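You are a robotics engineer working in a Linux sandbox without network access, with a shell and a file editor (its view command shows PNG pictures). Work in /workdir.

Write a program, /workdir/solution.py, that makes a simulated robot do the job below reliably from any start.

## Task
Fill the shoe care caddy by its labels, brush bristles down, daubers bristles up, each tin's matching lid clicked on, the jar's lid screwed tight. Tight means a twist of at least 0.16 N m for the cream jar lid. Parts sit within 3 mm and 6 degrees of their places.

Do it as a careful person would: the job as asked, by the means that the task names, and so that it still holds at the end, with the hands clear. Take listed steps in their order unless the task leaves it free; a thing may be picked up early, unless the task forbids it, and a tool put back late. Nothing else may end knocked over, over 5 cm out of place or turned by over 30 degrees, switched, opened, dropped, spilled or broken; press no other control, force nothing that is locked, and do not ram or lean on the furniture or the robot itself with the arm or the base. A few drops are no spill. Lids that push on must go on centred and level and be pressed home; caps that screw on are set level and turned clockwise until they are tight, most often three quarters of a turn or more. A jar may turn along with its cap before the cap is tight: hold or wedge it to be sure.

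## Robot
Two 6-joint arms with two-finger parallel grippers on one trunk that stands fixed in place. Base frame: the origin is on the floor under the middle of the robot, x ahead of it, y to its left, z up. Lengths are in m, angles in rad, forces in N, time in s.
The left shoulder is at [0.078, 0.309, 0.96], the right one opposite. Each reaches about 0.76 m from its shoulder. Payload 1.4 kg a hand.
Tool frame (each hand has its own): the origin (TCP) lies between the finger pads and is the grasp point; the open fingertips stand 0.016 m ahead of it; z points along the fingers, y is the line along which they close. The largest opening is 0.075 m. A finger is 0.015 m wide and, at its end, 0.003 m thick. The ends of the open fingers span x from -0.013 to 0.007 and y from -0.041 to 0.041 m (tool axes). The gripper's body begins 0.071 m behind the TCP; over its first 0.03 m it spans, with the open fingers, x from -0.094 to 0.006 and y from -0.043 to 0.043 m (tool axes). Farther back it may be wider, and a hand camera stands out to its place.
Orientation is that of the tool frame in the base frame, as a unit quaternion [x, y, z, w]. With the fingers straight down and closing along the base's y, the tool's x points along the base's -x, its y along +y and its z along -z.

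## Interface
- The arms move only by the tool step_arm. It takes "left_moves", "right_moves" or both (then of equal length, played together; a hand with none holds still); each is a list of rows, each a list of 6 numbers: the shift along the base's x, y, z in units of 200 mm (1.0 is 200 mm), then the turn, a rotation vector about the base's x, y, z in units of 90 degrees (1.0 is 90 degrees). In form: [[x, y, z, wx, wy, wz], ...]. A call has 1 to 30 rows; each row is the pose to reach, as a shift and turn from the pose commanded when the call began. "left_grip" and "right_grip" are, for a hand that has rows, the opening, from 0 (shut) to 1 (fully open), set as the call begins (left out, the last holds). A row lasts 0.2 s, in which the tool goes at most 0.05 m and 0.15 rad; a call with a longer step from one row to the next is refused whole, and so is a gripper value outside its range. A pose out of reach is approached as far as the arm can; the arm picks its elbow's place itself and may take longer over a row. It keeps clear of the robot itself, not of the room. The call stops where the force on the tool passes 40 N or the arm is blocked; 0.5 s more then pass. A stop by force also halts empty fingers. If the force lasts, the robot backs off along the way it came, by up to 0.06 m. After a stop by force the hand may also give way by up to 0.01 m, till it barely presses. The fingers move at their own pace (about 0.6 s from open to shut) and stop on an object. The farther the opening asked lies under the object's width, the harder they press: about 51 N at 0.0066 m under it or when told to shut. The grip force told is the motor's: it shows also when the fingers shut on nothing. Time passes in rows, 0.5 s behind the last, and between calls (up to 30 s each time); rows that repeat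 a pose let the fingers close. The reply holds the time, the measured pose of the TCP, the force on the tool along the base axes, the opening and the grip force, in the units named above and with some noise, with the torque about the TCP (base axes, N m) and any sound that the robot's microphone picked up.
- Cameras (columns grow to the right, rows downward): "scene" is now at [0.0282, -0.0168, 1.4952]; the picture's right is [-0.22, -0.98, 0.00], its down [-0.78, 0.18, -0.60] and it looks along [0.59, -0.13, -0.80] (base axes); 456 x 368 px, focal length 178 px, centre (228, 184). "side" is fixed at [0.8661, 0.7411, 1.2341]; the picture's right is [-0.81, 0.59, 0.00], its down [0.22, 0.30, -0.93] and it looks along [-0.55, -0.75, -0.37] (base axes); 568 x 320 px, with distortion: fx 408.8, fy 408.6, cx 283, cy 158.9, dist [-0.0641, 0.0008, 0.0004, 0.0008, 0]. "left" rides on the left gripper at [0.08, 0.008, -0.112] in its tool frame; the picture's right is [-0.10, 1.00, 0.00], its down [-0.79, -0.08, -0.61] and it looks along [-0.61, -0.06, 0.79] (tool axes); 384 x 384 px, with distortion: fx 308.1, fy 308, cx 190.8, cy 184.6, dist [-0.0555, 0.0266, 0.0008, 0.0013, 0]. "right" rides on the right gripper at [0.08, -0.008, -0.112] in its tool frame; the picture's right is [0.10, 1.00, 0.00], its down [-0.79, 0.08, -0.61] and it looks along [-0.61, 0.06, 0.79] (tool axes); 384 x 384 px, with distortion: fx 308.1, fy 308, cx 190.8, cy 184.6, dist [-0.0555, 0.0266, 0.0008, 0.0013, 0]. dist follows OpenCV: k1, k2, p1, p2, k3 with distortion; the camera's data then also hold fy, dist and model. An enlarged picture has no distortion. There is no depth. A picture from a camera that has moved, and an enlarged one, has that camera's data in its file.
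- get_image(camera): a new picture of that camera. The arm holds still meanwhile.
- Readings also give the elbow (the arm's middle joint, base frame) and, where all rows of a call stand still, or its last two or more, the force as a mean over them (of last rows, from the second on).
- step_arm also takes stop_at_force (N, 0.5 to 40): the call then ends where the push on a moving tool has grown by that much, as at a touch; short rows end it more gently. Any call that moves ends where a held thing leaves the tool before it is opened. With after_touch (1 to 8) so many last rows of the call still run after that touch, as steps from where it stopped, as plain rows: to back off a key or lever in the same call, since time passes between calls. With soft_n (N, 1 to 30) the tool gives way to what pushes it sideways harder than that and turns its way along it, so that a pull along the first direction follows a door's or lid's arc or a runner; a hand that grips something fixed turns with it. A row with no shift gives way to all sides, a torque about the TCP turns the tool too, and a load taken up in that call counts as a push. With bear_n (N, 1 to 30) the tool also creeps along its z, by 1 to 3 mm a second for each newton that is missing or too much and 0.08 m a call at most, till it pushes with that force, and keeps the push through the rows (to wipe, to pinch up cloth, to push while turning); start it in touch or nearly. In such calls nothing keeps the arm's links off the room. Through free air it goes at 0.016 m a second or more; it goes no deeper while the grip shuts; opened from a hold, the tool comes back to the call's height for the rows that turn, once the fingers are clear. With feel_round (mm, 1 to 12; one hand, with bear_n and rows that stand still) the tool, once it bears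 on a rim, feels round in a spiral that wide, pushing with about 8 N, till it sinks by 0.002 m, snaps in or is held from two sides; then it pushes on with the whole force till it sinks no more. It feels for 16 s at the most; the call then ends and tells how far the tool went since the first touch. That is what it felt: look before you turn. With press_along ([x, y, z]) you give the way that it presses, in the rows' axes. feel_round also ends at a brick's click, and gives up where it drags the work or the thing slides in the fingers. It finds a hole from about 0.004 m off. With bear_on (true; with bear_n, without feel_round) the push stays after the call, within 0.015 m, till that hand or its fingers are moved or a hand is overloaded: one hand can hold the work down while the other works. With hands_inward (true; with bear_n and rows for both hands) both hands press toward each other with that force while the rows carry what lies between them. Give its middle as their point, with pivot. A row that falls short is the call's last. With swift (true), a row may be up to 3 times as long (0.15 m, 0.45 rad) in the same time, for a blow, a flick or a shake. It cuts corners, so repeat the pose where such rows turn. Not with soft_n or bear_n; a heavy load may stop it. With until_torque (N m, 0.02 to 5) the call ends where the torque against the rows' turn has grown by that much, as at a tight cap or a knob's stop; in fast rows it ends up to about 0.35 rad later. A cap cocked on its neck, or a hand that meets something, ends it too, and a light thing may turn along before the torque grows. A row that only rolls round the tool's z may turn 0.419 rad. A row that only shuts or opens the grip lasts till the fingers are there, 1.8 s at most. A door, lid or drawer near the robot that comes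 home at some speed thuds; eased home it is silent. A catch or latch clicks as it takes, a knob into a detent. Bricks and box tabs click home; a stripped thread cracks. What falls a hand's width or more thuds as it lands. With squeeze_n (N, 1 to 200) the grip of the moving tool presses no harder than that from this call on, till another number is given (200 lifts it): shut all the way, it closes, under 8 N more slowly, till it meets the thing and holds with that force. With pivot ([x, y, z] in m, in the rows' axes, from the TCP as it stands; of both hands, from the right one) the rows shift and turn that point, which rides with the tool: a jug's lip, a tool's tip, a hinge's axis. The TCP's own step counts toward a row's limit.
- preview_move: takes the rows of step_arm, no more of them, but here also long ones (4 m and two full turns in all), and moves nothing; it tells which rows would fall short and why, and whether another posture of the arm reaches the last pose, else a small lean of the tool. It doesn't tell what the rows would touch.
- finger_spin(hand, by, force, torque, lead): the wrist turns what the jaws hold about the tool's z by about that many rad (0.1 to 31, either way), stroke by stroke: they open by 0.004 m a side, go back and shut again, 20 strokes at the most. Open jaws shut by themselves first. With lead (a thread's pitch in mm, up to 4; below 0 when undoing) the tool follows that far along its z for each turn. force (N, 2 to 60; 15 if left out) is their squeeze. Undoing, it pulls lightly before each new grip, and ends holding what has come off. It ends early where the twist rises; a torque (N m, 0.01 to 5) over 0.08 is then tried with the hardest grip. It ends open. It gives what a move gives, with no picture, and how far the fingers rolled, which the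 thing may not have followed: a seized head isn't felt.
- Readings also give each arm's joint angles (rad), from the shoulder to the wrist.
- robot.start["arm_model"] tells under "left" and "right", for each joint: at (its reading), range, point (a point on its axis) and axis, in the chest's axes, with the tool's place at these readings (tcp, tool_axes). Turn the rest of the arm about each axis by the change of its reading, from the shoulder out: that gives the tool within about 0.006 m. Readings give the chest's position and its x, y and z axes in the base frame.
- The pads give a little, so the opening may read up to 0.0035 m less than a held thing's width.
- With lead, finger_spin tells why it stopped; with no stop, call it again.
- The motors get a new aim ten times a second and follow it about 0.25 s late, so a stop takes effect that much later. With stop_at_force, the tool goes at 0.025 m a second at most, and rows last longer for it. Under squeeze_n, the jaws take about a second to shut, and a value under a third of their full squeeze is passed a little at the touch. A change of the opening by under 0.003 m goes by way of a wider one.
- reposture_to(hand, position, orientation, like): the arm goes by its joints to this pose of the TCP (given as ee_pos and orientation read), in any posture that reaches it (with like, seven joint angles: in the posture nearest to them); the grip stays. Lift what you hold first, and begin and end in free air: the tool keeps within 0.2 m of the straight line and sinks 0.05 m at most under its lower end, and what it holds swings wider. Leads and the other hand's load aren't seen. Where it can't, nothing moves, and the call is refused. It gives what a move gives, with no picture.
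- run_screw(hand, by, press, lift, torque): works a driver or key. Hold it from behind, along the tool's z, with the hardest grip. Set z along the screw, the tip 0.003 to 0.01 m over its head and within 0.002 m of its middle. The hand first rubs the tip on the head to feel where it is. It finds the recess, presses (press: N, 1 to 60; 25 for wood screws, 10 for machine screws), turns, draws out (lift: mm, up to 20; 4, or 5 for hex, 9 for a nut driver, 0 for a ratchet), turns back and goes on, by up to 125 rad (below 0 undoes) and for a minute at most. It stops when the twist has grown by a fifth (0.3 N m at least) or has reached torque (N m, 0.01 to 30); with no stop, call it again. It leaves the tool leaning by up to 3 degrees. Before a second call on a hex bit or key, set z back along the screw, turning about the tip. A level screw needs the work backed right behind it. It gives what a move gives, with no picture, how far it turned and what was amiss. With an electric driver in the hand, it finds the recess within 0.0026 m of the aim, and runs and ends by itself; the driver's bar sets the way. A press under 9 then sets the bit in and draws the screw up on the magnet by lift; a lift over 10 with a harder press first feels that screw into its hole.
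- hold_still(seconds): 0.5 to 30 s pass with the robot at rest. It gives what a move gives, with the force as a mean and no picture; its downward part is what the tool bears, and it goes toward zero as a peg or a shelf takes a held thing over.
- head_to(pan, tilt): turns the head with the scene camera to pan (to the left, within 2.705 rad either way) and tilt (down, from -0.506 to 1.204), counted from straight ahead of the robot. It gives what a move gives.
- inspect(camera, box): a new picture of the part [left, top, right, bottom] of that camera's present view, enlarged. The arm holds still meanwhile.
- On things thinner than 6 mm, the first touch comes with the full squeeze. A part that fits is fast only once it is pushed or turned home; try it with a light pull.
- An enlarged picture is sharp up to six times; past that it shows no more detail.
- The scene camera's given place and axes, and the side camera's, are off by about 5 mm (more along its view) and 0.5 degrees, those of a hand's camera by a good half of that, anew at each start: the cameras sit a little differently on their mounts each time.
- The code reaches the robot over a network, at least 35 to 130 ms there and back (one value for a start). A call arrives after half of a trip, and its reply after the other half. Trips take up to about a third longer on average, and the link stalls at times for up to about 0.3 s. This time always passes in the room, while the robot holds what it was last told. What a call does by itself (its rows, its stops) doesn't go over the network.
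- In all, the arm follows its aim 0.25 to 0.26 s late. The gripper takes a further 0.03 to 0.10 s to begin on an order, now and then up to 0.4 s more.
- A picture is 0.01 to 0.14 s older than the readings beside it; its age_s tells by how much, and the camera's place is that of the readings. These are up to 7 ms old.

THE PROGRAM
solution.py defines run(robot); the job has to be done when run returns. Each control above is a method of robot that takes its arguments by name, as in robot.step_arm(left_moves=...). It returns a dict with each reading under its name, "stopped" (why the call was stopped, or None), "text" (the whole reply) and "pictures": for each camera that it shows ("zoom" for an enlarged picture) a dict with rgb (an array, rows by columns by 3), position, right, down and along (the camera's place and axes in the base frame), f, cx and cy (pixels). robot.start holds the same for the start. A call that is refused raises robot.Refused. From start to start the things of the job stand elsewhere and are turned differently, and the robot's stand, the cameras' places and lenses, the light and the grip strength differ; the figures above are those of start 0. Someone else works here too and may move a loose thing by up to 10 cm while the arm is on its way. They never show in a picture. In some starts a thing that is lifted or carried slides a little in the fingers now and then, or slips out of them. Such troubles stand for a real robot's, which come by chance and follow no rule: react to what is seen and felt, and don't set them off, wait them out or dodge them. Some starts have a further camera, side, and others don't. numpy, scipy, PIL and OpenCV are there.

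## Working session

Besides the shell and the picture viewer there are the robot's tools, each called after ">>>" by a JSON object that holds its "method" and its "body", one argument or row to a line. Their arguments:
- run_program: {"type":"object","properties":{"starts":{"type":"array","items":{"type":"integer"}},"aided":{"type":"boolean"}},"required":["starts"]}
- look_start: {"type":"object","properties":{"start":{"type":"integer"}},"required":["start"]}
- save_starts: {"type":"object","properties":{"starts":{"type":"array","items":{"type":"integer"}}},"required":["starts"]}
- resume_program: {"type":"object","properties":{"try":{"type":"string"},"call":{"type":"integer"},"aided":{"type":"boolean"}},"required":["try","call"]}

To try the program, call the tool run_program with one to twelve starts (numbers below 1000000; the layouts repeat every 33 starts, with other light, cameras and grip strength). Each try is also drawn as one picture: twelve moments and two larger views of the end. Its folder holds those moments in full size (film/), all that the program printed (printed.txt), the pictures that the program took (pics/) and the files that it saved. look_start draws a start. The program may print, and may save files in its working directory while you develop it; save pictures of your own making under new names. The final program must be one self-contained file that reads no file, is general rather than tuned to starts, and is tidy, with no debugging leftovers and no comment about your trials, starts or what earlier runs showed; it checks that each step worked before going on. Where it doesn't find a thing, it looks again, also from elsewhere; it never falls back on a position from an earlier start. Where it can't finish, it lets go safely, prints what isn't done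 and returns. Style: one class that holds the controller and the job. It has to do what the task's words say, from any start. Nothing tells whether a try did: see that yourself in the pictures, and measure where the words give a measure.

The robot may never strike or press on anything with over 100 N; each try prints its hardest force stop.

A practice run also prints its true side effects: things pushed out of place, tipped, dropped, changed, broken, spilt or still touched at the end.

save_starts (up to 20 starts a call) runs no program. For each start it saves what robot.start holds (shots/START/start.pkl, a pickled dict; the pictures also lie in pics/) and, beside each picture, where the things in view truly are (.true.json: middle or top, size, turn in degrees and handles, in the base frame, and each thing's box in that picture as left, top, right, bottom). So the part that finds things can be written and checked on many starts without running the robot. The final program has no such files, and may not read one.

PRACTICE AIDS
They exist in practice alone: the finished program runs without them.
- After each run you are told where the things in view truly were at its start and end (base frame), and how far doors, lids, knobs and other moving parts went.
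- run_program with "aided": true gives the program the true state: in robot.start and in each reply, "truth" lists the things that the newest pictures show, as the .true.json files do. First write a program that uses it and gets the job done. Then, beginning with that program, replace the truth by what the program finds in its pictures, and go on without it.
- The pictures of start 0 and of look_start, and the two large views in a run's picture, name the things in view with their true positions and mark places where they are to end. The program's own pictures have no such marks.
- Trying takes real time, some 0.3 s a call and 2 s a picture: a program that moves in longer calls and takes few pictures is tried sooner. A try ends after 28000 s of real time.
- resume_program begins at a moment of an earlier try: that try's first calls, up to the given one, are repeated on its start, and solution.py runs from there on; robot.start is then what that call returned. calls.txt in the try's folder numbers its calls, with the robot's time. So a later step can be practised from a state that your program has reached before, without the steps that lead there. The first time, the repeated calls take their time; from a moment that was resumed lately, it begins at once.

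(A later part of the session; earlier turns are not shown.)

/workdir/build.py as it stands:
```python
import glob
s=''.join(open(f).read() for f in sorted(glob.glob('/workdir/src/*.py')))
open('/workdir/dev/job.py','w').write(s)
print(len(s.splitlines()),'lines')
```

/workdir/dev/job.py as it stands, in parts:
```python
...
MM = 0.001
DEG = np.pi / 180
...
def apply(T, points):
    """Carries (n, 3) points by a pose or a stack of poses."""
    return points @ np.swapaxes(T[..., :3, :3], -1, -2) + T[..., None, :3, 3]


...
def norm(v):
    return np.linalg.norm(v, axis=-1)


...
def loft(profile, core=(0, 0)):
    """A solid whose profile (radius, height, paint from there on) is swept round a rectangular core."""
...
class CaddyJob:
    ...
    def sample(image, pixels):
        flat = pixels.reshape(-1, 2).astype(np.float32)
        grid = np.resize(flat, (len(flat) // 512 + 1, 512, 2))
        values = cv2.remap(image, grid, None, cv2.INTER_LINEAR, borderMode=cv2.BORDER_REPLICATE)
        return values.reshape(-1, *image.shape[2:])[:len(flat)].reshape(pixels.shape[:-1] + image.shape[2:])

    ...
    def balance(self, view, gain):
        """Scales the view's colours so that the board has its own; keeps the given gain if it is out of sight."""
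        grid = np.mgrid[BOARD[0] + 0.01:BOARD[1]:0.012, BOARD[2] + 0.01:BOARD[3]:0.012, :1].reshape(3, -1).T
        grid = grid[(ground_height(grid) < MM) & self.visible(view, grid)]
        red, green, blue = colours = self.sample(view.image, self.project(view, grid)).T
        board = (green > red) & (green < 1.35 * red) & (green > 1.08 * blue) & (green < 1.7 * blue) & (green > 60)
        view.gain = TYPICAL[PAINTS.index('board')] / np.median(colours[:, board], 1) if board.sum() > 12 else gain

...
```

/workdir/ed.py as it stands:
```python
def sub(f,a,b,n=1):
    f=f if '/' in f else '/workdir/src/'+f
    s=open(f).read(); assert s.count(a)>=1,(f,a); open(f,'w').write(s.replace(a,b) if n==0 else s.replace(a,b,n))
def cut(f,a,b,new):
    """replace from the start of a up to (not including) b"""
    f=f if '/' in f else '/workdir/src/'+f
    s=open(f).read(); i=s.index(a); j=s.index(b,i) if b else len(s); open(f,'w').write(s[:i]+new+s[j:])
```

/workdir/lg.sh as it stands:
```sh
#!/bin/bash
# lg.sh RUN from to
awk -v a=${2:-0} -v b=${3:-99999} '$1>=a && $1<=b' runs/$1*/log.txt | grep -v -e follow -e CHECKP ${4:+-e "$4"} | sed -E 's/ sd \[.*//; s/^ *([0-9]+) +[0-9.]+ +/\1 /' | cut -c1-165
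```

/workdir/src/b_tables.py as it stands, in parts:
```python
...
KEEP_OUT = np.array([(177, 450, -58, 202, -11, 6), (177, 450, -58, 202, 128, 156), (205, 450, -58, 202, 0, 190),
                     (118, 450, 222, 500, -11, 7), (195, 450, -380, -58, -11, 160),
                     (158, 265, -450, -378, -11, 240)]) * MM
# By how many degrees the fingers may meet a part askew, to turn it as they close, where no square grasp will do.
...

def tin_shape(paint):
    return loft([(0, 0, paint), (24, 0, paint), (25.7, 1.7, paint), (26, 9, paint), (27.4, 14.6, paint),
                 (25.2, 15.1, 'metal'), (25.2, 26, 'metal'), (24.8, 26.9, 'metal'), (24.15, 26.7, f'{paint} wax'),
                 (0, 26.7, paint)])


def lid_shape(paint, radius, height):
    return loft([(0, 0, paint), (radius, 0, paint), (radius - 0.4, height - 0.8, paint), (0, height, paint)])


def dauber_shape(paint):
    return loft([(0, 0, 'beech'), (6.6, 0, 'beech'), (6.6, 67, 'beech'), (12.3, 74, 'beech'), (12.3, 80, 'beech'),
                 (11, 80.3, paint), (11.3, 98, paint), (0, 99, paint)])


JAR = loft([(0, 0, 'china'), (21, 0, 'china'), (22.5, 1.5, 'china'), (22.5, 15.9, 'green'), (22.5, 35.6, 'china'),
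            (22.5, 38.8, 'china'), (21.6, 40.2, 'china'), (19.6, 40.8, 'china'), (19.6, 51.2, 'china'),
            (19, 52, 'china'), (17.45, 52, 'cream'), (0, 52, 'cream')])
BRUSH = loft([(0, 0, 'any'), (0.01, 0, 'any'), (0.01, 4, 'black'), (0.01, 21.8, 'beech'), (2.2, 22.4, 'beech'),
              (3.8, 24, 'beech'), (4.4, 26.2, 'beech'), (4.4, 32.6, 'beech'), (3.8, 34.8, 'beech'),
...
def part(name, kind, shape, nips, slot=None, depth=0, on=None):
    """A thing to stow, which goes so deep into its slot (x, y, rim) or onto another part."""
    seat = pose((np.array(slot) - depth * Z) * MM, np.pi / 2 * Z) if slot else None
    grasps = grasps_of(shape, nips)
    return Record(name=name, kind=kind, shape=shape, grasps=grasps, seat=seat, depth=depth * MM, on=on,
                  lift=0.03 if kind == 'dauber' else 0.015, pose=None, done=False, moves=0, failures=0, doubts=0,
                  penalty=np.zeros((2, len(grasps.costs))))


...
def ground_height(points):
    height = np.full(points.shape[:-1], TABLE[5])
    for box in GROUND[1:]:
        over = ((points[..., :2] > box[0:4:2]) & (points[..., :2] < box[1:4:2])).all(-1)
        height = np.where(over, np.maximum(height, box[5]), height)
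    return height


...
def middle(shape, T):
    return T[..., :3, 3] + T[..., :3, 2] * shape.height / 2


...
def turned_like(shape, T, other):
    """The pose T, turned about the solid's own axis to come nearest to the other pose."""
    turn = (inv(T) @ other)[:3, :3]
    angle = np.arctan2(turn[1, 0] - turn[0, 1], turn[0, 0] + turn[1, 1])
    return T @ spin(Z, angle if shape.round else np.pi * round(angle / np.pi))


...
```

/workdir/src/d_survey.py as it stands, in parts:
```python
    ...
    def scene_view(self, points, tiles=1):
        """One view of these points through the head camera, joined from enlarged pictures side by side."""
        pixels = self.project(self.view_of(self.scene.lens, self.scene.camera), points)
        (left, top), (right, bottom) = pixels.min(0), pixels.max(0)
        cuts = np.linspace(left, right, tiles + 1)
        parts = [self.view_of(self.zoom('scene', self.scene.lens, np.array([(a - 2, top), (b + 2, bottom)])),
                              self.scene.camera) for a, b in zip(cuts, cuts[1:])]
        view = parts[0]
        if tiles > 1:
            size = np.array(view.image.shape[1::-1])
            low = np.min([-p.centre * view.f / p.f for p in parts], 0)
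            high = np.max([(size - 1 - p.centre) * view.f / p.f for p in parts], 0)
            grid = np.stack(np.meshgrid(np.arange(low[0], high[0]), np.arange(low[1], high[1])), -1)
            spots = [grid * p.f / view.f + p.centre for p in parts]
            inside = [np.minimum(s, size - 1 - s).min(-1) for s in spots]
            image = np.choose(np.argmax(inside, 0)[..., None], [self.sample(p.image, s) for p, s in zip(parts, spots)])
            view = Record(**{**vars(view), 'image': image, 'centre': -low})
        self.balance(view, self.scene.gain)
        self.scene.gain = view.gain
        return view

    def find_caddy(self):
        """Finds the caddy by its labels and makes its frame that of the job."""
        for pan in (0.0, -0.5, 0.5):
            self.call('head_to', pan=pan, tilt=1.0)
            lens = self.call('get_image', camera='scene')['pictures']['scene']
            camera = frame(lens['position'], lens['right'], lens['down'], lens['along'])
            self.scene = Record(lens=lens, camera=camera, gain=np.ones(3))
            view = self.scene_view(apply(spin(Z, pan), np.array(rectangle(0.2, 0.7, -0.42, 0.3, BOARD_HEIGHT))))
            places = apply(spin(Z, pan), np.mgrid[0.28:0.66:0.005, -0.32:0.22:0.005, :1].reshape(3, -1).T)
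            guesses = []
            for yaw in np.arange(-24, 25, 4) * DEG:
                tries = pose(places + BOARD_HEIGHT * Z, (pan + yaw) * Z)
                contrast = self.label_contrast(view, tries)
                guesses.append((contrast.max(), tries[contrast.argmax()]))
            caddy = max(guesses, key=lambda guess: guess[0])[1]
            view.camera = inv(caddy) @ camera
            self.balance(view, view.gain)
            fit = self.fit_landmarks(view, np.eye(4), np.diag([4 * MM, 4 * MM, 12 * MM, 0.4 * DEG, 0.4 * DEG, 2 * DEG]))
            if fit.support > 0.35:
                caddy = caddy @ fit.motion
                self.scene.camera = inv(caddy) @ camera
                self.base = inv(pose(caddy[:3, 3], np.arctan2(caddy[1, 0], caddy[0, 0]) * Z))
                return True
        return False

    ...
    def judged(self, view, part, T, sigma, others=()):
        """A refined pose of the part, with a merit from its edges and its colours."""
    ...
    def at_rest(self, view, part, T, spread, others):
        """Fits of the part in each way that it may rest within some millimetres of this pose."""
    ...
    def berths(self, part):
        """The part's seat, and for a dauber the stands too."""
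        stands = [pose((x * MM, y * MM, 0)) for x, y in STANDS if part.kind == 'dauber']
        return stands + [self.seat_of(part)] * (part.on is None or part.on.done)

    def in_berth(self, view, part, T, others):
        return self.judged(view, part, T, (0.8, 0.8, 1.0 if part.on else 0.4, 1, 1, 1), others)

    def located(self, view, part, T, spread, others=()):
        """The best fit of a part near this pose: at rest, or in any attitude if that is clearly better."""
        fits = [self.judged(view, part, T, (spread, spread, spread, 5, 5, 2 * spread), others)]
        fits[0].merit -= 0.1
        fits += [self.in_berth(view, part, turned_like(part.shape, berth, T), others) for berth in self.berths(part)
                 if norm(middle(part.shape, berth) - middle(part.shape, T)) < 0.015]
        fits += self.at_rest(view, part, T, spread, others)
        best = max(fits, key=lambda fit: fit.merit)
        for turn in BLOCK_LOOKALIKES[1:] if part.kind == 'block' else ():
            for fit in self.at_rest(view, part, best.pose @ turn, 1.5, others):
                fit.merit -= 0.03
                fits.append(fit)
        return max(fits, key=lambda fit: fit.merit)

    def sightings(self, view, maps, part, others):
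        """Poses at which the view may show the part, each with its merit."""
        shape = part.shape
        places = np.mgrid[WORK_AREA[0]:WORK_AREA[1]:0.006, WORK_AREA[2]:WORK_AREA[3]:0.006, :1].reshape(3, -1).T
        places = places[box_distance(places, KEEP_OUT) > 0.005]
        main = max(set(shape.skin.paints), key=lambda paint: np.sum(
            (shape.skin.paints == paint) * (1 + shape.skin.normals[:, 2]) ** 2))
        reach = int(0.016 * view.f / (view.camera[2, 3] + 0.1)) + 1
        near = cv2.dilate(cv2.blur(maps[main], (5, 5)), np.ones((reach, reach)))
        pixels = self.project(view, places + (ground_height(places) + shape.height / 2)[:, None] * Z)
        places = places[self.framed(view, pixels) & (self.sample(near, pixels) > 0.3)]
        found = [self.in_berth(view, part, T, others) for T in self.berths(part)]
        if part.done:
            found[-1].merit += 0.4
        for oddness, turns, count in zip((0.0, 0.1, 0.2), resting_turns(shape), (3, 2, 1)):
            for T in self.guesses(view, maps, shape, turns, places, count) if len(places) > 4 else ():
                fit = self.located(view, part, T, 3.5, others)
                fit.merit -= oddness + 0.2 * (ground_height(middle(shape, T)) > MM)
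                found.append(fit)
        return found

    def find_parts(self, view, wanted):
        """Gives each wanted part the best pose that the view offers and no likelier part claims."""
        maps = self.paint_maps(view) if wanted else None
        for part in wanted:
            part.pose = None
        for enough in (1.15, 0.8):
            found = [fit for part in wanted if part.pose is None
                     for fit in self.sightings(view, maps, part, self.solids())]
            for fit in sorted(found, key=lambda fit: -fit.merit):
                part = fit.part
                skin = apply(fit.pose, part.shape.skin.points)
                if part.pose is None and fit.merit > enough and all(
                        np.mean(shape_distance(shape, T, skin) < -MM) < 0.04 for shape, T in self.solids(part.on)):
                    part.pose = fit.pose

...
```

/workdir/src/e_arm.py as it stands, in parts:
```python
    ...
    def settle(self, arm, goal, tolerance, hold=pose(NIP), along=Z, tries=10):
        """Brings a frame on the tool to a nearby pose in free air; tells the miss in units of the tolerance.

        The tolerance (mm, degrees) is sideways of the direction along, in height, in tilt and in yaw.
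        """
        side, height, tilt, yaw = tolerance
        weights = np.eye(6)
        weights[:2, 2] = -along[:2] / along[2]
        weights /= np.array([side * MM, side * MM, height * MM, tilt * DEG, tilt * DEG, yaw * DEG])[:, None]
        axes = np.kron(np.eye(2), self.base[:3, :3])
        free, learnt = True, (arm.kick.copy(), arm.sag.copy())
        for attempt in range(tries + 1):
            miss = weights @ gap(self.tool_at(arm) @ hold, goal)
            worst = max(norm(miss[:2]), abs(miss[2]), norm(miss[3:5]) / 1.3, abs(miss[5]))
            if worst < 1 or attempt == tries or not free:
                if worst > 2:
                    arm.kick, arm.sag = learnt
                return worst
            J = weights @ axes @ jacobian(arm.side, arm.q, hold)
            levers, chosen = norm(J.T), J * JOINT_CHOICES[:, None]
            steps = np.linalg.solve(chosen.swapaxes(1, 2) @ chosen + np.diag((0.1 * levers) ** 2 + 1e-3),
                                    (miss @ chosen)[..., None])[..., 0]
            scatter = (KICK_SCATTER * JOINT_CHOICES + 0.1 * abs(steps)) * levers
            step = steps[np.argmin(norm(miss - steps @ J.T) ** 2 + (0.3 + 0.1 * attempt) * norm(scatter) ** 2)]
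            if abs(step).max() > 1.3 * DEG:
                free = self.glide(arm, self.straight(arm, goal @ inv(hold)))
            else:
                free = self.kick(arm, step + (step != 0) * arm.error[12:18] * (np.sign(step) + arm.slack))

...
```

```bash
cd /workdir && mkdir -p bak && cp -r src bak/src_ctx7_start && python - <<'E'
from ed import *
cut('b_tables.py','def tin_shape','def lid_shape','''def tin_shape(paint):
    return loft([(0, 0, paint), (24.9, 0, paint), (26, 1.1, paint), (26, 12.3, paint), (26.6, 12.8, paint),
                 (26.6, 14.2, paint), (25.3, 14.7, 'metal'), (25.3, 25.6, 'metal'), (24.8, 26.2, 'metal'),
                 (24, 26.9, f'{paint} wax'), (0, 26.9, paint)])


''')
cut('b_tables.py','def dauber_shape','BRUSH = loft','''def dauber_shape(paint):
    return loft([(0, 0, 'beech'), (6, 0, 'beech'), (7, 1, 'beech'), (7, 66.3, 'beech'), (12.4, 74, 'beech'),
                 (12.4, 81.3, 'beech'), (11.6, 82.2, 'beech'), (10.3, 82.4, paint), (10.8, 97.4, paint), (0, 98, paint)])


JAR = loft([(0, 0, 'china'), (20.4, 0, 'china'), (22.6, 2.3, 'china'), (22.6, 16.1, 'green'), (22.6, 35.8, 'china'),
            (22.6, 38.4, 'china'), (21.6, 40.1, 'china'), (19.4, 40.8, 'china'), (19.4, 51.2, 'china'),
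            (18.9, 52, 'china'), (18.2, 52, 'cream'), (0, 52, 'cream')])
''')
sub('b_tables.py','''(118, 450, 222, 500, -11, 7), (195, 450, -380, -58, -11, 160),
                     (158, 265, -450, -378, -11, 240)]) * MM''','''(118, 450, 222, 500, -11, 7), (132, 450, -345, -185, -11, 122), (195, 450, -380, -58, -11, 160),
                     (250, 450, -380, -58, -11, 260), (158, 265, -450, -378, -11, 240)]) * MM''')
E
python build.py; cat dev/t7.py; cat dev/t5.py; cat dev/dbg.py; ls runs | tail -30; ls dev/over | head -30
```

```text
1730 lines
from dbg import *
import multiprocessing as mp
S=[int(a) for a in sys.argv[1:]] or range(33)
def one(s):
    J=job(s); J.base=pose(-caddy_xy(s)); seed_truth(J,s); t0=time.time(); line=''
    for a in J.arms: a.q=J.parked(a)
    todo=list(J.parts)
    for rnd in range(2):
      for p in list(todo):
        if p.on is not None and not p.on.done: continue
        L=[]
        for k in range(4):
            m=J.plan(p); L.append(descr(J,p,m))
            if m is None: break
            p.pose=J.seat_of(p) if m.home else restings(p.shape,m.goal)[0] if p.kind!='dauber' else m.goal
            if m.home: p.done=True; todo.remove(p); break
        if len(L)>(2 if p.kind=='cap' else 1) or m is None or m.cost>2: line+=f" {p.name}:"+'>'.join(L)+';'
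    return ' '.join(map(str,(s,'%.0fs'%(time.time()-t0),line,'LEFT' if todo else '',[p.name for p in todo] or '')))
with mp.Pool(2) as P:
    for l in P.imap(one,S): print(l,flush=True)
from dbg import *
import os
os.chdir('/workdir/dev')
S=[int(a) for a in sys.argv[1:]] or sorted(int(f.split('/')[-1][:-4]) for f in glob.glob('over/*.pkl'))
def one(s):
    v=pickle.load(open(f'over/{s}.pkl','rb')); v.image=v.image.astype(np.float32); J=job(s); T=things(s); t0=time.time(); found=[]; sg=J.sightings
    def rec(*a): r=sg(*a); found.extend(r); return r
    J.sightings=rec; J.find_parts(v,J.parts); line=''; errs=[]; low=[]; false=[]
    for p in J.parts:
        t=T[NAMES[p.name]]; c=np.array(t['centre'])-caddy_xy(s)
        F=[f for f in found if f.part is p]
        bad=[f.merit for f in F if norm(middle(p.shape,f.pose)-c)>.02]
        if p.pose is None: line+=f' MISSING {p.name}({max([f.merit for f in F]+[0]):.2f})'; continue
        m=[f.merit for f in F if f.pose is p.pose]; m=m[0] if m else -1
        e=(middle(p.shape,p.pose)-c)*1000; dt=slope(p.pose)/DEG-t['tilt']; errs.append([*e,dt])
        low.append((round(m,2),s,p.name)); false.append((round(max(bad+[0]),2),round(m,2),s,p.name))
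        if norm(e)>4 or abs(dt)>7: line+=f' {p.name} e={e.round()} dt={dt:.0f} m={m:.2f};'
    if line or len(S)<5: print(s,'%.1fs'%(time.time()-t0),np.median(np.abs(errs),0),line,flush=True)
    return low,false,overlay(J,v,1.3) if len(S)<5 else None
import multiprocessing as mp
with mp.Pool(2) as P: R=P.map(one,S)
f=lambda L:[' '.join(map(str,x)) for x in L]
print('lowest',f(sorted(sum([r[0] for r in R],[]))[:10])); print('false',f(sorted(sum([r[1] for r in R],[]))[::-1][:10]))
if len(S)<5: sheet([r[2] for r in R],1)
import sys; sys.path.insert(0,'/workdir/dev')
from job import *
import pickle, glob, json, time
from PIL import Image
np.set_printoptions(precision=2,suppress=True,linewidth=170)
def blank():
    J=CaddyJob.__new__(CaddyJob); J.random=np.random.default_rng(0); return J
def campose(p): return frame(p['position'],p['right'],p['down'],p['along'])
def dots(im,uv,sc,col=(0,255,255),r=1.0):
    for u in (uv+.5)*sc-.5:
        if abs(u).max()<5000: cv2.circle(im,(int(u[0]*16),int(u[1]*16)),int(16*r),col,-1,cv2.LINE_AA,4)
def draw(v,P,sc=2,col=(0,255,255)):
    im=cv2.resize(np.clip(v.image,0,255).astype(np.uint8),None,fx=sc,fy=sc,interpolation=cv2.INTER_CUBIC)
    if len(P): dots(im,CaddyJob.project(v,P),sc,col)
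    return im
def sheet(ims,cols,out='/workdir/v.png',sc=1):
    h=max(i.shape[0] for i in ims); w=max(i.shape[1] for i in ims); M=np.zeros((h*((len(ims)+cols-1)//cols),w*min(cols,len(ims)),3),np.uint8)
    for k,i in enumerate(ims): M[k//cols*h:k//cols*h+i.shape[0],k%cols*w:k%cols*w+i.shape[1]]=i
    if sc!=1: M=cv2.resize(M,None,fx=sc,fy=sc,interpolation=cv2.INTER_AREA)
    Image.fromarray(M).save(out)
def mount0(g):
    al=np.array([-.609,-.0597*g,.791]); ri=np.array([-.0975*g,.9952,0]); return frame([.0802,.008*g,-.1116],ri,np.cross(al,ri),al)
def things(s):
    T={}
    for f in glob.glob(f'/workdir/shots/{s%33}/pics/*.true.json'):
        for t in json.load(open(f))['things']: T[t['name']]=t
    return T
NAMES={'black tin':'black wax tin','brown tin':'brown wax tin','red tin':'red wax tin','black lid':'black wax lid','brown lid':'brown wax lid','red lid':'red wax lid','cream jar':'shoe cream jar','jar lid':'cream jar lid','brush':'horsehair brush','suede block':'suede block','black dauber':'black dauber','white dauber':'white dauber'}
CAD={0:(535,-200),10:(385,-50),16:(485,-100),19:(385,-50),28:(385,-50)}
def caddy_xy(s):
    s%=33
    return np.array([*CAD[s],761])/1000 if s in CAD else np.array([*things(s)['shoe care caddy']['centre'][:2],.761])
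def job(s=0):
    return CaddyJob(Record(start=pickle.load(open(f'/workdir/shots/{s%33}/start.pkl','rb'))))
def overlay(J,v,sc=1.5,parts=None):
    P=[np.zeros((0,3))]
    for p in parts or J.parts:
        if p.pose is not None:
            E=outline(p.shape,p.pose,v.camera[:3,3]); P.append(E.points[J.visible(v,E.points,[(p.shape,p.pose)])])
    return draw(v,np.vstack(P),sc)
def seed_truth(J,s,T=None,parts=None):
    T=T or things(s)
    for p in parts or J.parts:
        t=T[NAMES[p.name]]; c=np.array(t['centre'])-caddy_xy(s); sh=p.shape
        if t['tilt']>60:
            R=spin(X,-np.pi/2) if p.kind=='jar' else spin(Z,(t['yaw']+90)*DEG)@spin(Y,np.pi/2)@spin(Z,np.pi/2)
            p.pose=pose(c)@R@pose(-sh.height/2*Z); continue
        P=pose(c,t['yaw']*DEG*Z)@pose(-sh.height/2*Z)
        if t['tilt']>3:
            over=np.maximum(BOARD[0:4:2]-c[:2],c[:2]-BOARD[1:4:2]); k=over.argmax(); way=np.sign(c[k])*(X,Y)[k]
            if over.min()>-.008: way=unit(np.sign(c)*[1,1,0])
            P=pose(c,np.cross(Z,way)*t['tilt']*DEG)@pose(-c)@P
        p.pose=P
def descr(J,p,m):
    if m is None: return 'NONE'
    g=m.grasp; pitch=np.degrees(np.arctan2(-g[2,0],-g[2,2]))
    return f"{m.arm.name[0]}{'H' if m.home else 'r'}{m.cost:.1f}@{pitch:.0f}"+(f"L{norm(gap(np.eye(4),m.lean)[3:])/DEG:.0f}" if norm(gap(np.eye(4),m.lean)[3:])>.01 else '')+(f"l{slope(m.goal)/DEG:.0f}" if m.home and slope(m.goal)>.01 else '')+('' if m.home else f"({m.goal[0,3]*1000:.0f},{m.goal[1,3]*1000:.0f},t{slope(m.goal)/DEG:.0f})")
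015_start3
016_start3
017_start3
018_start3
019_start3
020_start3
021_start3
022_start3
023_start0
024_start3
025_start3
026_start3
027_start3
028_start3
029_start3
030_start3
031_start3
032_start3
033_start37
033_start39
034_start36
034_start40
034_start41
035_start40
036_start36
036_start40
036_start41
036_start42
036_start44
037_start36
0.pkl
13.pkl
18.pkl
19.pkl
2.pkl
21.pkl
22.pkl
3.pkl
33.pkl
34.pkl
4.pkl
5.pkl
7.pkl
8.pkl
```

```bash
cd /workdir && python - <<'E'
from ed import *
# tiles balanced one by one
cut('d_survey.py',"        view = parts[0]\n        if tiles > 1:","    def find_caddy",'''        for view in parts:
            self.balance(view, self.scene.gain)
            self.scene.gain = view.gain
        if tiles == 1:
            return view
        size = np.array(view.image.shape[1::-1])
        low = np.min([-p.centre * view.f / p.f for p in parts], 0)
        high = np.max([(size - 1 - p.centre) * view.f / p.f for p in parts], 0)
        grid = np.stack(np.meshgrid(np.arange(low[0], high[0]), np.arange(low[1], high[1])), -1)
        spots = [grid * p.f / view.f + p.centre for p in parts]
        nearest = np.argmax([np.minimum(s, size - 1 - s).min(-1) for s in spots], 0)
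        image = np.choose(nearest[..., None], [self.sample(p.image, s) * p.gain for p, s in zip(parts, spots)])
        return Record(**{**vars(view), 'image': image.astype(np.float32), 'centre': -low, 'gain': np.ones(3)})

''')
cut('d_survey.py',"    def in_berth","        fits += self.at_rest(view, part, T, spread, others)",'''    def in_berth(self, view, part, T, others):
        fit = self.judged(view, part, T, (0.8, 0.8, 1.0 if part.on else 0.4, 1, 1, 1), others)
        fit.merit += 0.1
        return fit

    def located(self, view, part, T, spread, others=()):
        """The best fit of a part near this pose: at rest, or in any attitude if that is clearly better."""
        free = self.judged(view, part, T, (spread, spread, spread, 5, 5, 2 * spread), others)
        hull = apply(free.pose, part.shape.hull)
        ground = ground_height(hull)
        hovering = abs((hull[:, 2] - ground).min()) * (ground.max() < MM)
        free.merit -= 0.1 + min(hovering / 0.02, 0.3)
        fits = [free] + [self.in_berth(view, part, turned_like(part.shape, berth, T), others)
                         for berth in self.berths(part) if norm(middle(part.shape, berth) - middle(part.shape, T)) < 0.015]
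''')
sub('d_survey.py','''        if part.done:
            found[-1].merit += 0.4
''','''        if part.done:
            found[-1].merit += 0.3
        elif part.last is not None:
            found.append(self.judged(view, part, part.last, [0.7] * 6, others))
            found[-1].merit += 0.3
''')
sub('d_survey.py','''        for part in wanted:
            part.pose = None
''','''        for part in wanted:
            part.last, part.pose = part.pose, None
''')
sub('b_tables.py',"pose=None, done=False, moves=0, failures=0, doubts=0,\n                  penalty","pose=None, last=None, done=False, clicked=False,\n                  moves=0, failures=0, doubts=0, penalty")
# settle
sub('e_arm.py','''            if abs(step).max() > 1.3 * DEG:
''','''            if max(norm(miss[3:5]) / 1.3, abs(miss[5])) > 1:
                step = np.linalg.lstsq(J, miss, rcond=1e-3)[0]
            if abs(step).max() > 1.3 * DEG:
''')
E
python build.py; ./lg.sh 036_start36 0 9999 ' cal ' | grep -n -e RESULT | tail -22
```

```text
1740 lines
34:63 RESULT suede block rH0.4@0 DONE calls 39 (63.9 -21.0 10.2 t0.0) true [ 64. -21.  27.] t0 y-90.0 est-true [-0.1  0.   0.2]
54:123 RESULT brush rH0.1@0 DONE calls 55 (63.8 82.4 10.2 t0.0) true [63. 81. 28.] t0 y90.0 est-true [0.8 1.4 0.7]
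70:155 RESULT black tin lH0.2@0 DONE calls 27 (-36.5 111.0 10.3 t0.0) true [-37. 111.  24.] t0 y-100.0 est-true [ 0.5  0.  -0.3]
76:175 RESULT black lid rH0.1@0 FAILED calls 14 (60.4 -236.1 -0.0 t0.3) true [  60. -235.    8.] t0 y-90.0 est-true [ 0.3 -1.1 -0.5]
95:205 RESULT black lid rH0.2@15 DONE calls 26 (-36.5 111.0 25.5 t0.0) true [-37. 111.  33.] t0 y-46.0 est-true [ 0.5  0.  -0. ]
112:236 RESULT brown tin lH0.3@-5 DONE calls 26 (-36.5 37.0 10.3 t0.0) true [-36.  37.  24.] t0 y-178.0 est-true [-0.5  0.  -0.3]
125:260 RESULT brown lid rr2.9@-45(-127,-240,t10) moved calls 18 (-126.0 -240.8 0.2 t0.2) true [-126. -241.    8.] t0 y-149.0 est-true [ 0.   0.2 -0.3]
146:291 RESULT brown lid rH0.1@0 DONE calls 27 (-36.5 37.0 25.5 t0.0) true [-36.  37.  33.] t0 y-43.0 est-true [-0.5  0.  -0. ]
163:326 RESULT red tin rH0.3@20 DONE calls 30 (-36.5 -37.0 10.3 t0.0) true [-36. -37.  24.] t0 y72.0 est-true [-0.5  0.  -0.3]
183:356 RESULT red lid rH0.1@0 DONE calls 25 (-36.5 -37.0 25.5 t0.0) true [-37. -37.  33.] t0 y97.0 est-true [ 0.5  0.  -0. ]
190:378 RESULT cream jar rH0.7@40 FAILED calls 17 (64.6 382.8 -0.3 t1.0) true [ 63. 383.  26.] t0 y-59.0 est-true [ 1.9  0.2 -0.3]
208:419 RESULT cream jar rH1.0@55 DONE calls 35 (-36.5 -111.0 10.3 t0.0) true [ -35. -111.   36.] t0 y-75.0 est-true [-1.5  0.   0.3]
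222:445 RESULT jar lid lr2.0@-20(20,290,t0) moved calls 21 (19.3 290.4 1.1 t0.0) true [ 21. 289.   8.] t0 y41.0 est-true [-1.7  1.4  1.1]
275:532 RESULT jar lid rH0.5@20 DONE calls 82 (-36.5 -111.0 49.8 t0.0) true [ -35. -110.   58.] t0 y44.0 est-true [-1.5 -1.  -0.2]
279:540 RESULT black dauber rH0.0@10 lost calls 4  
337:665 RESULT black dauber rH0.0@10 FAILED calls 120 (4.7 186.7 -3.7 t7.3) true [ 10. 190.  50.] t0 y-75.0 est-true [-0.6  1.  -4.6]
485:973 RESULT black dauber rH0.1@25 FAILED calls 303 (19.5 198.9 0.2 t5.0) true [ 13. 192.  50.] t5 y-76.0 est-true [ 3.2  4.3 -0.5]
```

```bash
cd /workdir && ./lg.sh 036_start36 275 420 | cut -c1-150 | head -90
```

```text
276 settle 1.0 in 2 miss [-0.4 -0.1 0.1 | 0.2 -0.3 -0.2]
278 cal right v44 sup 0.72 n 150 jump [-0.2 0.3 0.0 | 0.0 0.0 0.0]
278 hold brown lid sup 0.56 n 55 change [-0.0 -0.0 -0.1 | 0.3 -0.1 -0.0] (-35.5 38.4 41.9 t0.5) true [-35.  38.  49.] t1 y-44.0 est-true [-0.5  0.4  0
278 settle 1.5 in 0 miss [-0.6 0.2 0.2 | 0.0 -0.5 -0.2]
282 settle 0.8 in 4 miss [0.2 -0.1 -0.4 | 0.1 -0.5 1.0]
283 enter True [-1.2 -1.0 -4.9 | -0.8 0.6 1.1] F [ 0.4 -0.4 -0.9]
284 CALL step_arm {} STOP None {'heard': 'snap'}
284 lower stopped 0.4 above (-36.3 37.2 25.9 t0.3) F [2.1 1.9 4.1] [-0.11 -0.04  0.01]
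286 press ask 10 a0 F [4.4 3.6 7.6] Mz 0.0 [-0.1 0.1 0.2 | -0.0 -0.0 0.1]
287 press ask 16 a0 F [-1.9  0.1 12. ] Mz 0.03 [-0.7 -0.4 -1.0 | -0.1 0.0 -0.0]
289 grip 70.4 -> 70.6 0.0
291 cal right v45 sup 0.71 n 161 jump [0.1 -0.2 -0.2 | -0.1 0.1 0.0]
291 located brown lid merit 1.14 sup 0.45 n 66 [0.2 -0.5 -0.5 | 0.4 0.7 0.0] (-36.5 36.5 25.9 t0.7)
291 RESULT brown lid rH0.1@0 DONE calls 27 (-36.5 37.0 25.5 t0.0) true [-36.  37.  33.] t0 y-43.0 est-true [-0.5  0.  -0. ]
296 found v46 black dauber m 1.07 (10.8 189.6 -0.0 t0.2) true [ 10. 190.  50.] t0 y-90.0 est-true [ 0.8 -0.2 -0.5]
296 PLAN red tin rH0.3@20 0.6s
300 cal right v47 sup 0.75 n 20 jump [-1.1 0.7 -0.2 | 0.1 0.1 0.0]
300 located red tin merit 1.41 sup 0.65 n 165 [0.3 -1.4 0.6 | -0.2 -0.2 0.0] (41.0 267.8 0.5 t0.9)
301 settle 0.6 in 1 miss [-1.4 0.8 0.1 | -0.2 -0.5 0.4]
303 settle 0.7 in 1 miss [-0.6 -0.5 -0.9 | -0.7 -0.3 0.0]
304 grip 0.0 -> 52.8 49.4
304 pick True
310 cal right v48 sup 0.64 n 194 jump [-0.8 -0.7 -0.4 | -0.1 -0.3 -0.3]
310 hold red tin sup 0.60 n 155 change [0.4 0.1 -1.0 | -0.5 0.4 0.2] (-34.8 -37.3 40.1 t0.3) true [-34. -37.  53.] t1 y72.0 est-true [-0.8 -0.3  0.6]
314 settle 0.4 in 4 miss [-0.2 -0.2 -0.3 | -0.2 0.4 0.3]
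316 cal right v49 sup 0.66 n 195 jump [-0.3 0.6 -0.1 | -0.0 -0.0 0.1]
316 hold red tin sup 0.58 n 154 change [-0.1 -0.0 -0.3 | 0.1 -0.4 -0.0] (-34.8 -35.8 25.4 t0.2) true [-34. -35.  38.] t1 y72.0 est-true [-0.8 -0.7  0.
316 settle 1.2 in 0 miss [-0.5 0.3 -0.1 | -0.2 -0.0 0.4]
318 settle 0.7 in 2 miss [-0.3 -0.1 0.0 | -0.2 0.0 -0.2]
319 enter True [-1.6 -0.8 -3.8 | -0.8 1.3 -0.5] F [-0.8  0.2 -0.4]
320 lower stopped -0.1 above (-37.0 -37.0 10.2 t0.7) F [1.4 0.7 6.2] [-0.15  0.13  0.  ]
324 grip 59.8 -> 59.8 0.0
326 cal right v50 sup 0.68 n 227 jump [-0.6 0.0 -0.3 | -0.1 0.0 -0.0]
326 located red tin merit 1.00 sup 0.54 n 137 [0.7 -0.2 -0.8 | -0.0 0.2 -0.0] (-36.1 -36.7 9.9 t0.7)
326 RESULT red tin rH0.3@20 DONE calls 30 (-36.5 -37.0 10.3 t0.0) true [-36. -37.  24.] t0 y72.0 est-true [-0.5  0.  -0.3]
331 found v51 red tin m 1.44 (-36.8 -36.6 10.3 t1.7) true [-36. -37.  24.] t0 y72.0 est-true [-0.4  0.3 -0.3]
331 found v51 black dauber m 1.07 (10.7 189.8 -0.0 t0.1) true [ 10. 190.  50.] t0 y-90.0 est-true [ 0.8 -0.1 -0.5]
331 PLAN red lid rH0.1@0 0.7s
333 cal right v52 sup 0.78 n 18 jump [0.1 0.7 -0.4 | 0.1 0.0 0.0]
333 located red lid merit 1.75 sup 0.81 n 66 [-0.0 0.2 -0.0 | -0.4 -0.5 -0.0] (-41.8 -354.8 -0.2 t0.3)
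334 settle 0.6 in 1 miss [-1.0 1.6 0.6 | 0.5 0.8 0.0]
337 settle 0.2 in 2 miss [-0.1 0.2 0.0 | 0.1 0.4 0.1]
338 grip 0.0 -> 55.3 49.9
338 pick True
343 cal right v53 sup 0.69 n 204 jump [-0.0 -0.2 0.3 | -0.1 0.0 -0.1]
343 hold red lid sup 0.71 n 53 change [0.5 0.0 -1.2 | 0.3 -0.1 0.0] (-35.4 -37.7 55.8 t0.6) true [-35. -38.  63.] t0 y96.0 est-true [-0.4  0.4  0.3]
345 settle 0.6 in 2 miss [0.1 0.3 0.0 | -0.1 0.1 0.4]
347 cal right v54 sup 0.68 n 189 jump [-0.3 -0.1 -0.1 | -0.0 -0.0 0.0]
347 hold red lid sup 0.70 n 53 change [-0.2 -0.0 0.2 | 0.2 0.1 0.0] (-34.3 -36.2 41.5 t0.3) true [-34. -36.  49.] t0 y97.0 est-true [-0.3 -0.1  0. ]
347 settle 0.7 in 0 miss [0.2 0.1 -0.2 | -0.3 0.1 0.4]
348 enter True [-1.6 -0.5 -4.8 | -0.8 1.7 0.6] F [-3.6 -1.  -1.1]
349 CALL step_arm {} STOP None {'heard': 'snap'}
349 lower stopped -0.4 above (-36.2 -36.9 25.1 t0.5) F [1.3 0.6 5. ] [-0.12 -0.05 -0.03]
351 press ask 10 a0 F [4.2 2.7 7.1] Mz 0.04 [-0.3 -0.6 -1.0 | -0.1 0.0 0.0]
352 press ask 16 a0 F [-2.6 -1.1 10.2] Mz 0.05 [-0.7 -0.8 -1.8 | -0.2 0.1 0.1]
354 grip 70.3 -> 70.3 0.0
356 cal right v55 sup 0.69 n 213 jump [-0.1 -0.5 0.1 | -0.0 0.0 -0.1]
356 located red lid merit 1.52 sup 0.66 n 66 [0.0 -0.1 0.4 | -0.2 -0.7 -0.0] (-36.7 -37.4 25.8 t0.8)
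356 RESULT red lid rH0.1@0 DONE calls 25 (-36.5 -37.0 25.5 t0.0) true [-37. -37.  33.] t0 y97.0 est-true [ 0.5  0.  -0. ]
361 found v56 black dauber m 1.07 (10.7 189.7 -0.0 t0.2) true [ 10. 190.  50.] t0 y-90.0 est-true [ 0.8 -0.1 -0.5]
361 PLAN cream jar rH0.7@40 0.4s
365 cal right v57 sup 0.64 n 13 jump [0.0 0.0 0.0 | 0.0 0.0 0.0]
365 located cream jar merit 1.32 sup 0.62 n 204 [1.4 -0.5 -0.2 | -1.7 1.5 0.0] (64.6 382.8 -0.3 t1.0)
366 settle 0.8 in 1 miss [1.7 -1.8 3.1 | -0.0 -0.0 -0.1]
377 settle 15.1 in 10 miss [-9.4 -15.4 -18.1 | -3.5 3.3 0.2]
378 pick False
378 RESULT cream jar rH0.7@40 FAILED calls 17 (64.6 382.8 -0.3 t1.0) true [ 63. 383.  26.] t0 y-59.0 est-true [ 1.9  0.2 -0.3]
384 found v58 black dauber m 1.07 (10.5 189.7 -0.0 t0.4) true [ 10. 190.  50.] t0 y-90.0 est-true [ 0.8 -0.1 -0.5]
384 PLAN cream jar rH1.0@55 0.4s
388 cal right v59 sup 0.71 n 10 jump [0.0 0.0 0.0 | 0.0 0.0 0.0]
388 located cream jar merit 1.42 sup 0.63 n 195 [-1.0 -0.2 0.1 | -1.2 0.4 0.0] (63.6 382.6 -0.2 t2.2)
392 settle 0.7 in 3 miss [-0.1 0.1 0.9 | 0.5 -0.2 0.1]
393 grip 0.0 -> 44.0 49.2
393 pick True
399 cal right v60 sup 0.45 n 300 jump [-0.6 -0.9 1.3 | -0.1 -0.2 -0.4]
399 hold cream jar sup 0.69 n 123 change [-0.3 0.2 -1.6 | -0.1 -0.7 0.1] (-41.9 -113.2 36.4 t0.2) true [ -42. -113.   62.] t1 y-74.0 est-true [ 0.2 -0
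405 settle 0.9 in 6 miss [-0.3 -0.3 -0.3 | -0.4 0.3 -0.2]
407 cal right v61 sup 0.45 n 238 jump [-0.4 -0.5 0.3 | -0.0 0.1 -0.2]
407 hold cream jar sup 0.65 n 123 change [0.0 -0.0 -0.2 | 0.0 -0.3 -0.1] (-34.6 -112.8 25.6 t0.3) true [ -34. -112.   51.] t1 y-75.0 est-true [-0.5 -0
407 settle 3.0 in 0 miss [-0.8 -1.0 0.1 | -0.3 0.1 -0.3]
409 settle 0.4 in 2 miss [-0.8 0.3 -1.1 | 0.1 0.0 0.4]
411 cal right v62 sup 0.42 n 240 jump [-0.1 -0.2 0.2 | -0.1 0.0 -0.0]
411 hold cream jar sup 0.64 n 123 change [0.1 -0.0 -0.0 | -0.0 0.2 0.0] (-34.8 -111.8 24.5 t0.2) true [ -34. -111.   50.] t1 y-74.0 est-true [-0.7 -0.
411 settle 0.9 in 0 miss [-1.0 -0.1 -1.0 | -0.1 0.2 0.4]
412 enter True [-0.4 0.2 -2.1 | 0.2 1.1 -0.3] F [-3.6 -2.4  3.4]
413 lower stopped -1.0 above (-35.5 -109.5 9.3 t1.9) F [-7.5 -4.1  6. ] [-0.21  0.16  0.05]
417 grip 58.7 -> 58.9 0.1
419 cal right v63 sup 0.51 n 291 jump [-0.8 0.7 0.6 | 0.2 -0.1 -0.0]
419 located cream jar merit 0.97 sup 0.48 n 174 [-0.8 -1.9 1.2 | -1.6 0.7 -0.0] (-35.7 -111.9 10.9 t0.8)
419 RESULT cream jar rH1.0@55 DONE calls 35 (-36.5 -111.0 10.3 t0.0) true [ -35. -111.   36.] t0 y-75.0 est-true [-1.5  0.   0.3]
```

```bash
cd /workdir && awk '$1>=365 && $1<=380' runs/036_start36/kicks.txt; awk '$1>=361 && $1<=380' runs/036_start36/log.txt | cut -c1-200; sed -n 1,400p runs/036_start36/calls.txt | awk 'NR>=365 && NR<=380' | cut -c1-220; ./lg.sh 036_start36 532 670 | cut -c1-150 | head -70
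```

```text
369 r J2 0.94/0.89 J3 0.00/2.97 J4 0.89/1.33 J5 -1.07/-1.09 sag [0.19 1.05 0.1 ]
 361  627.4  found v56 black dauber m 1.07 (10.7 189.7 -0.0 t0.2) true [ 10. 190.  50.] t0 y-90.0 est-true [ 0.8 -0.1 -0.5]
 361  627.4 PLAN cream jar rH0.7@40 0.4s
 361  627.4 CHECKPOINT 361 MOVE cream jar rH0.7@40
 364  643.4  follow right True dq [ 0.  -0.1  0.6 -0.3  0.2  0.3]
 365  643.4  cal right v57 sup 0.64 n 13 jump [0.0 0.0 0.0 | 0.0 0.0 0.0] sd [0.6 0.7 0.5 | 0.2 0.2 0.2]
 365  643.4  located cream jar merit 1.32 sup 0.62 n 204 [1.4 -0.5 -0.2 | -1.7 1.5 0.0] (64.6 382.8 -0.3 t1.0)
 366  645.1  settle 0.8 in 1 miss [1.7 -1.8 3.1 | -0.0 -0.0 -0.1]
 377  660.6  settle 15.1 in 10 miss [-9.4 -15.4 -18.1 | -3.5 3.3 0.2]
 378  663.2  pick False
 378  663.2 RESULT cream jar rH0.7@40 FAILED calls 17 (64.6 382.8 -0.3 t1.0) true [ 63. 383.  26.] t0 y-59.0 est-true [ 1.9  0.2 -0.3]
365 643.5 s inspect
366 645.1 s step_arm
367 646.9 s step_arm
368 648.3 s step_arm
369 649.6 s step_arm
370 651.0 s step_arm
371 652.3 s step_arm
372 653.7 s step_arm
373 655.1 s step_arm
374 656.5 s step_arm
375 657.9 s step_arm
376 659.2 s step_arm
377 660.6 s step_arm
378 663.2 s step_arm
379 665.4 s step_arm
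380 672.2 s step_arm
532 cal right v72 sup 0.71 n 187 jump [-1.2 -0.3 -0.4 | -0.1 0.1 -0.1]
532 located jar lid merit 1.56 sup 0.72 n 68 [-0.8 -1.0 3.5 | 0.5 2.0 -0.0] (-36.3 -110.7 50.9 t1.4)
532 RESULT jar lid rH0.5@20 DONE calls 82 (-36.5 -111.0 49.8 t0.0) true [ -35. -110.   58.] t0 y44.0 est-true [-1.5 -1.  -0.2]
536 found v73 black dauber m 1.06 (11.0 189.8 -0.0 t0.3) true [ 10. 190.  50.] t0 y-90.0 est-true [ 0.7 -0.1 -0.5]
536 PLAN black dauber rH0.0@10 0.2s
540 cal right v74 sup 0.76 n 47 jump [-0.8 -0.1 -0.8 | -0.0 -0.1 -0.1]
540 located black dauber merit 0.94 sup 0.44 n 92 [-1.5 -0.2 0.0 | -0.5 0.4 -0.0] (9.5 189.6 -0.0 t0.5)
540 RESULT black dauber rH0.0@10 lost calls 4  
545 found v75 black dauber m 1.07 (11.2 189.9 -0.0 t0.5) true [ 10. 190.  50.] t0 y-90.0 est-true [ 0.8 -0.2 -0.5]
545 PLAN black dauber rH0.0@10 0.3s
549 cal right v76 sup 0.75 n 48 jump [0.2 -0.3 -0.1 | 0.0 -0.1 -0.0]
549 located black dauber merit 0.98 sup 0.52 n 88 [6.6 3.2 -2.8 | 1.5 -4.2 0.0] (17.8 193.1 -2.8 t4.9)
551 settle 0.7 in 1 miss [0.5 0.8 -0.0 | 0.2 -0.1 0.0]
552 grip 0.0 -> 23.4 50.5
552 pick True
557 cal right v77 sup 0.68 n 121 jump [-0.7 -0.1 -0.4 | -0.1 -0.0 0.1]
557 hold black dauber sup 0.52 n 119 change [6.4 0.0 -2.5 | 0.0 4.7 -0.0] (55.1 -73.6 56.7 t5.2) true [ 58. -73. 108.] t6 y-105.0 est-true [ 1.4  0.6 
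560 cal right v78 sup 0.69 n 98 jump [-0.0 -0.1 -0.3 | -0.0 -0.1 0.1]
560 hold black dauber sup 0.51 n 119 change [0.3 0.1 -0.5 | -0.1 -0.2 0.0] (64.7 -71.1 58.4 t0.3) true [ 64. -71. 110.] t1 y-105.0 est-true [ 0.4 -0.3
565 settle 0.2 in 5 miss [-0.3 -0.0 -0.6 | -0.3 -0.2 1.8]
567 cal right v79 sup 0.66 n 98 jump [0.3 -0.8 -0.1 | -0.1 -0.0 -0.1]
567 hold black dauber sup 0.52 n 118 change [0.2 0.1 -0.5 | -0.1 0.4 0.0] (66.8 -74.5 46.1 t0.4) true [ 66. -75.  97.] t0 y-103.0 est-true [ 0.9  0.8 
567 settle 2.1 in 0 miss [-0.4 -0.9 -0.4 | -0.4 0.2 1.7]
570 settle 0.6 in 3 miss [0.5 0.1 0.6 | -0.1 -0.1 -0.9]
572 cal right v80 sup 0.67 n 94 jump [-0.1 -0.0 -0.1 | 0.0 -0.0 -0.0]
572 hold black dauber sup 0.54 n 118 change [-0.2 -0.0 0.5 | 0.1 -0.1 -0.0] (67.7 -73.3 46.6 t0.2) true [ 66. -74.  98.] t0 y-104.0 est-true [ 1.5  0.
572 settle 1.3 in 0 miss [0.6 0.2 0.1 | -0.1 -0.2 -0.9]
573 settle 0.7 in 1 miss [-0.3 -0.1 0.1 | -0.2 -0.1 -0.7]
574 enter True [-1.6 -0.2 -2.3 | -0.3 1.0 1.3] F [ 0.9 -0.3  2.9]
575 lower stopped 16.4 above (85.1 -67.9 26.4 t3.9) F [ 3.7  1.  10.4] [-0.05  0.21  0.04]
581 cal right v81 sup 0.61 n 96 jump [-0.5 -0.1 0.1 | 0.0 -0.0 0.0]
581 hold black dauber sup 0.53 n 111 change [15.7 -0.9 -10.2 | 0.6 10.0 -0.2] (47.9 -78.9 65.3 t10.1) true [ 59. -75. 112.] t13 y-105.0 est-true [-2.8
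584 cal right v82 sup 0.62 n 53 jump [0.2 -0.1 -1.1 | -0.1 0.0 0.1]
584 hold black dauber sup 0.53 n 107 change [0.0 0.1 0.0 | 0.2 -0.5 -0.1] (64.4 -73.0 57.2 t0.3) true [ 67. -73. 105.] t3 y-105.0 est-true [-2.9 -0.  
586 settle 0.5 in 2 miss [-0.1 0.2 0.1 | -0.2 -0.2 0.9]
588 cal right v83 sup 0.61 n 52 jump [0.4 -0.2 -0.1 | 0.0 0.1 -0.0]
588 hold black dauber sup 0.60 n 107 change [0.6 0.1 -2.4 | -0.1 1.8 0.1] (67.5 -73.4 48.2 t1.8) true [ 71. -72.  95.] t3 y-105.0 est-true [-2.1 -0.9 
588 settle 4.5 in 0 miss [-1.4 -0.5 1.7 | -0.6 1.7 0.8]
591 settle 0.8 in 3 miss [0.2 0.1 1.4 | -0.5 1.4 -0.1]
593 cal right v84 sup 0.62 n 50 jump [0.1 -0.0 0.0 | -0.0 0.0 -0.0]
593 hold black dauber sup 0.60 n 107 change [-0.1 0.0 0.7 | 0.0 0.2 -0.0] (69.3 -72.8 47.2 t1.9) true [ 73. -72.  94.] t3 y-105.0 est-true [-2.2 -0.3 
593 settle 1.0 in 0 miss [0.5 0.1 0.7 | -0.6 1.7 -0.1]
594 enter False [0.5 0.2 1.5 | -0.7 2.3 1.3] F [-2.6 -0.8  3.4]
599 cal right v85 sup 0.65 n 47 jump [0.1 0.1 -0.2 | -0.1 -0.1 -0.0]
599 hold black dauber sup 0.53 n 108 change [0.0 -0.1 0.8 | 0.2 -2.4 -0.1] (67.0 -72.2 58.5 t2.9) true [ 68. -72. 106.] t1 y-106.0 est-true [-3.4 -0.8
603 settle 0.9 in 4 miss [0.2 -0.2 -0.5 | -0.2 -0.2 0.6]
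605 cal right v86 sup 0.64 n 56 jump [-0.1 -0.3 0.1 | -0.0 0.0 0.0]
605 hold black dauber sup 0.53 n 110 change [-0.6 0.2 2.4 | -0.3 0.7 0.2] (66.8 -73.8 44.1 t0.7) true [ 69. -74.  93.] t3 y-105.0 est-true [-1.7  0.2 
605 settle 5.1 in 0 miss [1.4 0.3 -2.4 | -0.1 0.7 0.7]
608 settle 0.7 in 3 miss [0.2 -0.2 -0.2 | -0.0 0.7 -0.1]
610 cal right v87 sup 0.64 n 60 jump [-0.0 0.1 -0.1 | 0.0 0.0 0.0]
610 hold black dauber sup 0.54 n 109 change [-0.1 -0.1 0.2 | 0.1 0.1 -0.0] (65.4 -74.1 46.0 t0.8) true [ 68. -74.  95.] t3 y-105.0 est-true [-1.8 -0. 
610 settle 0.7 in 0 miss [0.1 -0.1 -0.5 | -0.1 0.8 -0.1]
611 enter False [0.1 -0.0 -0.6 | -0.2 1.5 0.6] F [0.3 0.6 2.6]
616 cal right v88 sup 0.65 n 48 jump [0.1 -0.0 -0.3 | -0.1 0.0 -0.1]
616 hold black dauber sup 0.54 n 107 change [0.4 -0.0 -0.8 | 0.1 -0.6 -0.0] (66.8 -73.6 58.8 t0.9) true [ 69. -74. 108.] t2 y-106.0 est-true [-2.9  0.
619 settle 0.7 in 3 miss [-0.2 -0.2 0.2 | 0.1 0.1 -0.0]
621 cal right v89 sup 0.61 n 55 jump [-0.1 -0.1 -0.1 | -0.0 0.0 0.1]
621 hold black dauber sup 0.58 n 110 change [0.5 -0.1 -3.6 | -0.0 1.9 0.0] (64.7 -74.5 49.5 t2.1) true [ 69. -74.  95.] t3 y-106.0 est-true [-2.5 -0.1
621 settle 7.9 in 0 miss [-2.3 -0.9 3.0 | -0.4 2.1 -0.0]
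625 settle 0.9 in 4 miss [0.2 0.1 1.1 | -0.2 1.7 0.1]
627 cal right v90 sup 0.62 n 53 jump [0.2 0.0 -0.1 | 0.0 0.0 0.0]
627 hold black dauber sup 0.60 n 108 change [-0.1 0.1 0.7 | -0.0 0.3 0.0] (67.6 -73.1 46.9 t2.0) true [ 72. -72.  93.] t3 y-106.0 est-true [-2.6 -1.  
627 settle 1.2 in 0 miss [0.5 0.4 0.4 | -0.2 2.0 0.1]
628 settle 1.0 in 1 miss [1.0 0.0 1.7 | -0.3 1.8 0.3]
629 enter False [0.3 -0.4 0.5 | -0.4 2.6 0.2] F [-1.9  1.   1.8]
636 cal right v91 sup 0.61 n 31 jump [-0.5 0.3 -0.4 | -0.0 -0.1 -0.2]
636 hold black dauber sup 0.52 n 112 change [-0.6 0.6 3.0 | -0.9 -1.0 0.4] (7.9 191.4 34.7 t1.1) true [ 10. 192.  83.] t2 y-76.0 est-true [-1.6 -1.5  
641 settle 0.9 in 5 miss [-0.0 0.2 -0.6 | 0.2 -0.5 0.8]
643 cal right v92 sup 0.63 n 30 jump [0.3 -0.2 0.3 | -0.0 -0.1 -0.1]
```

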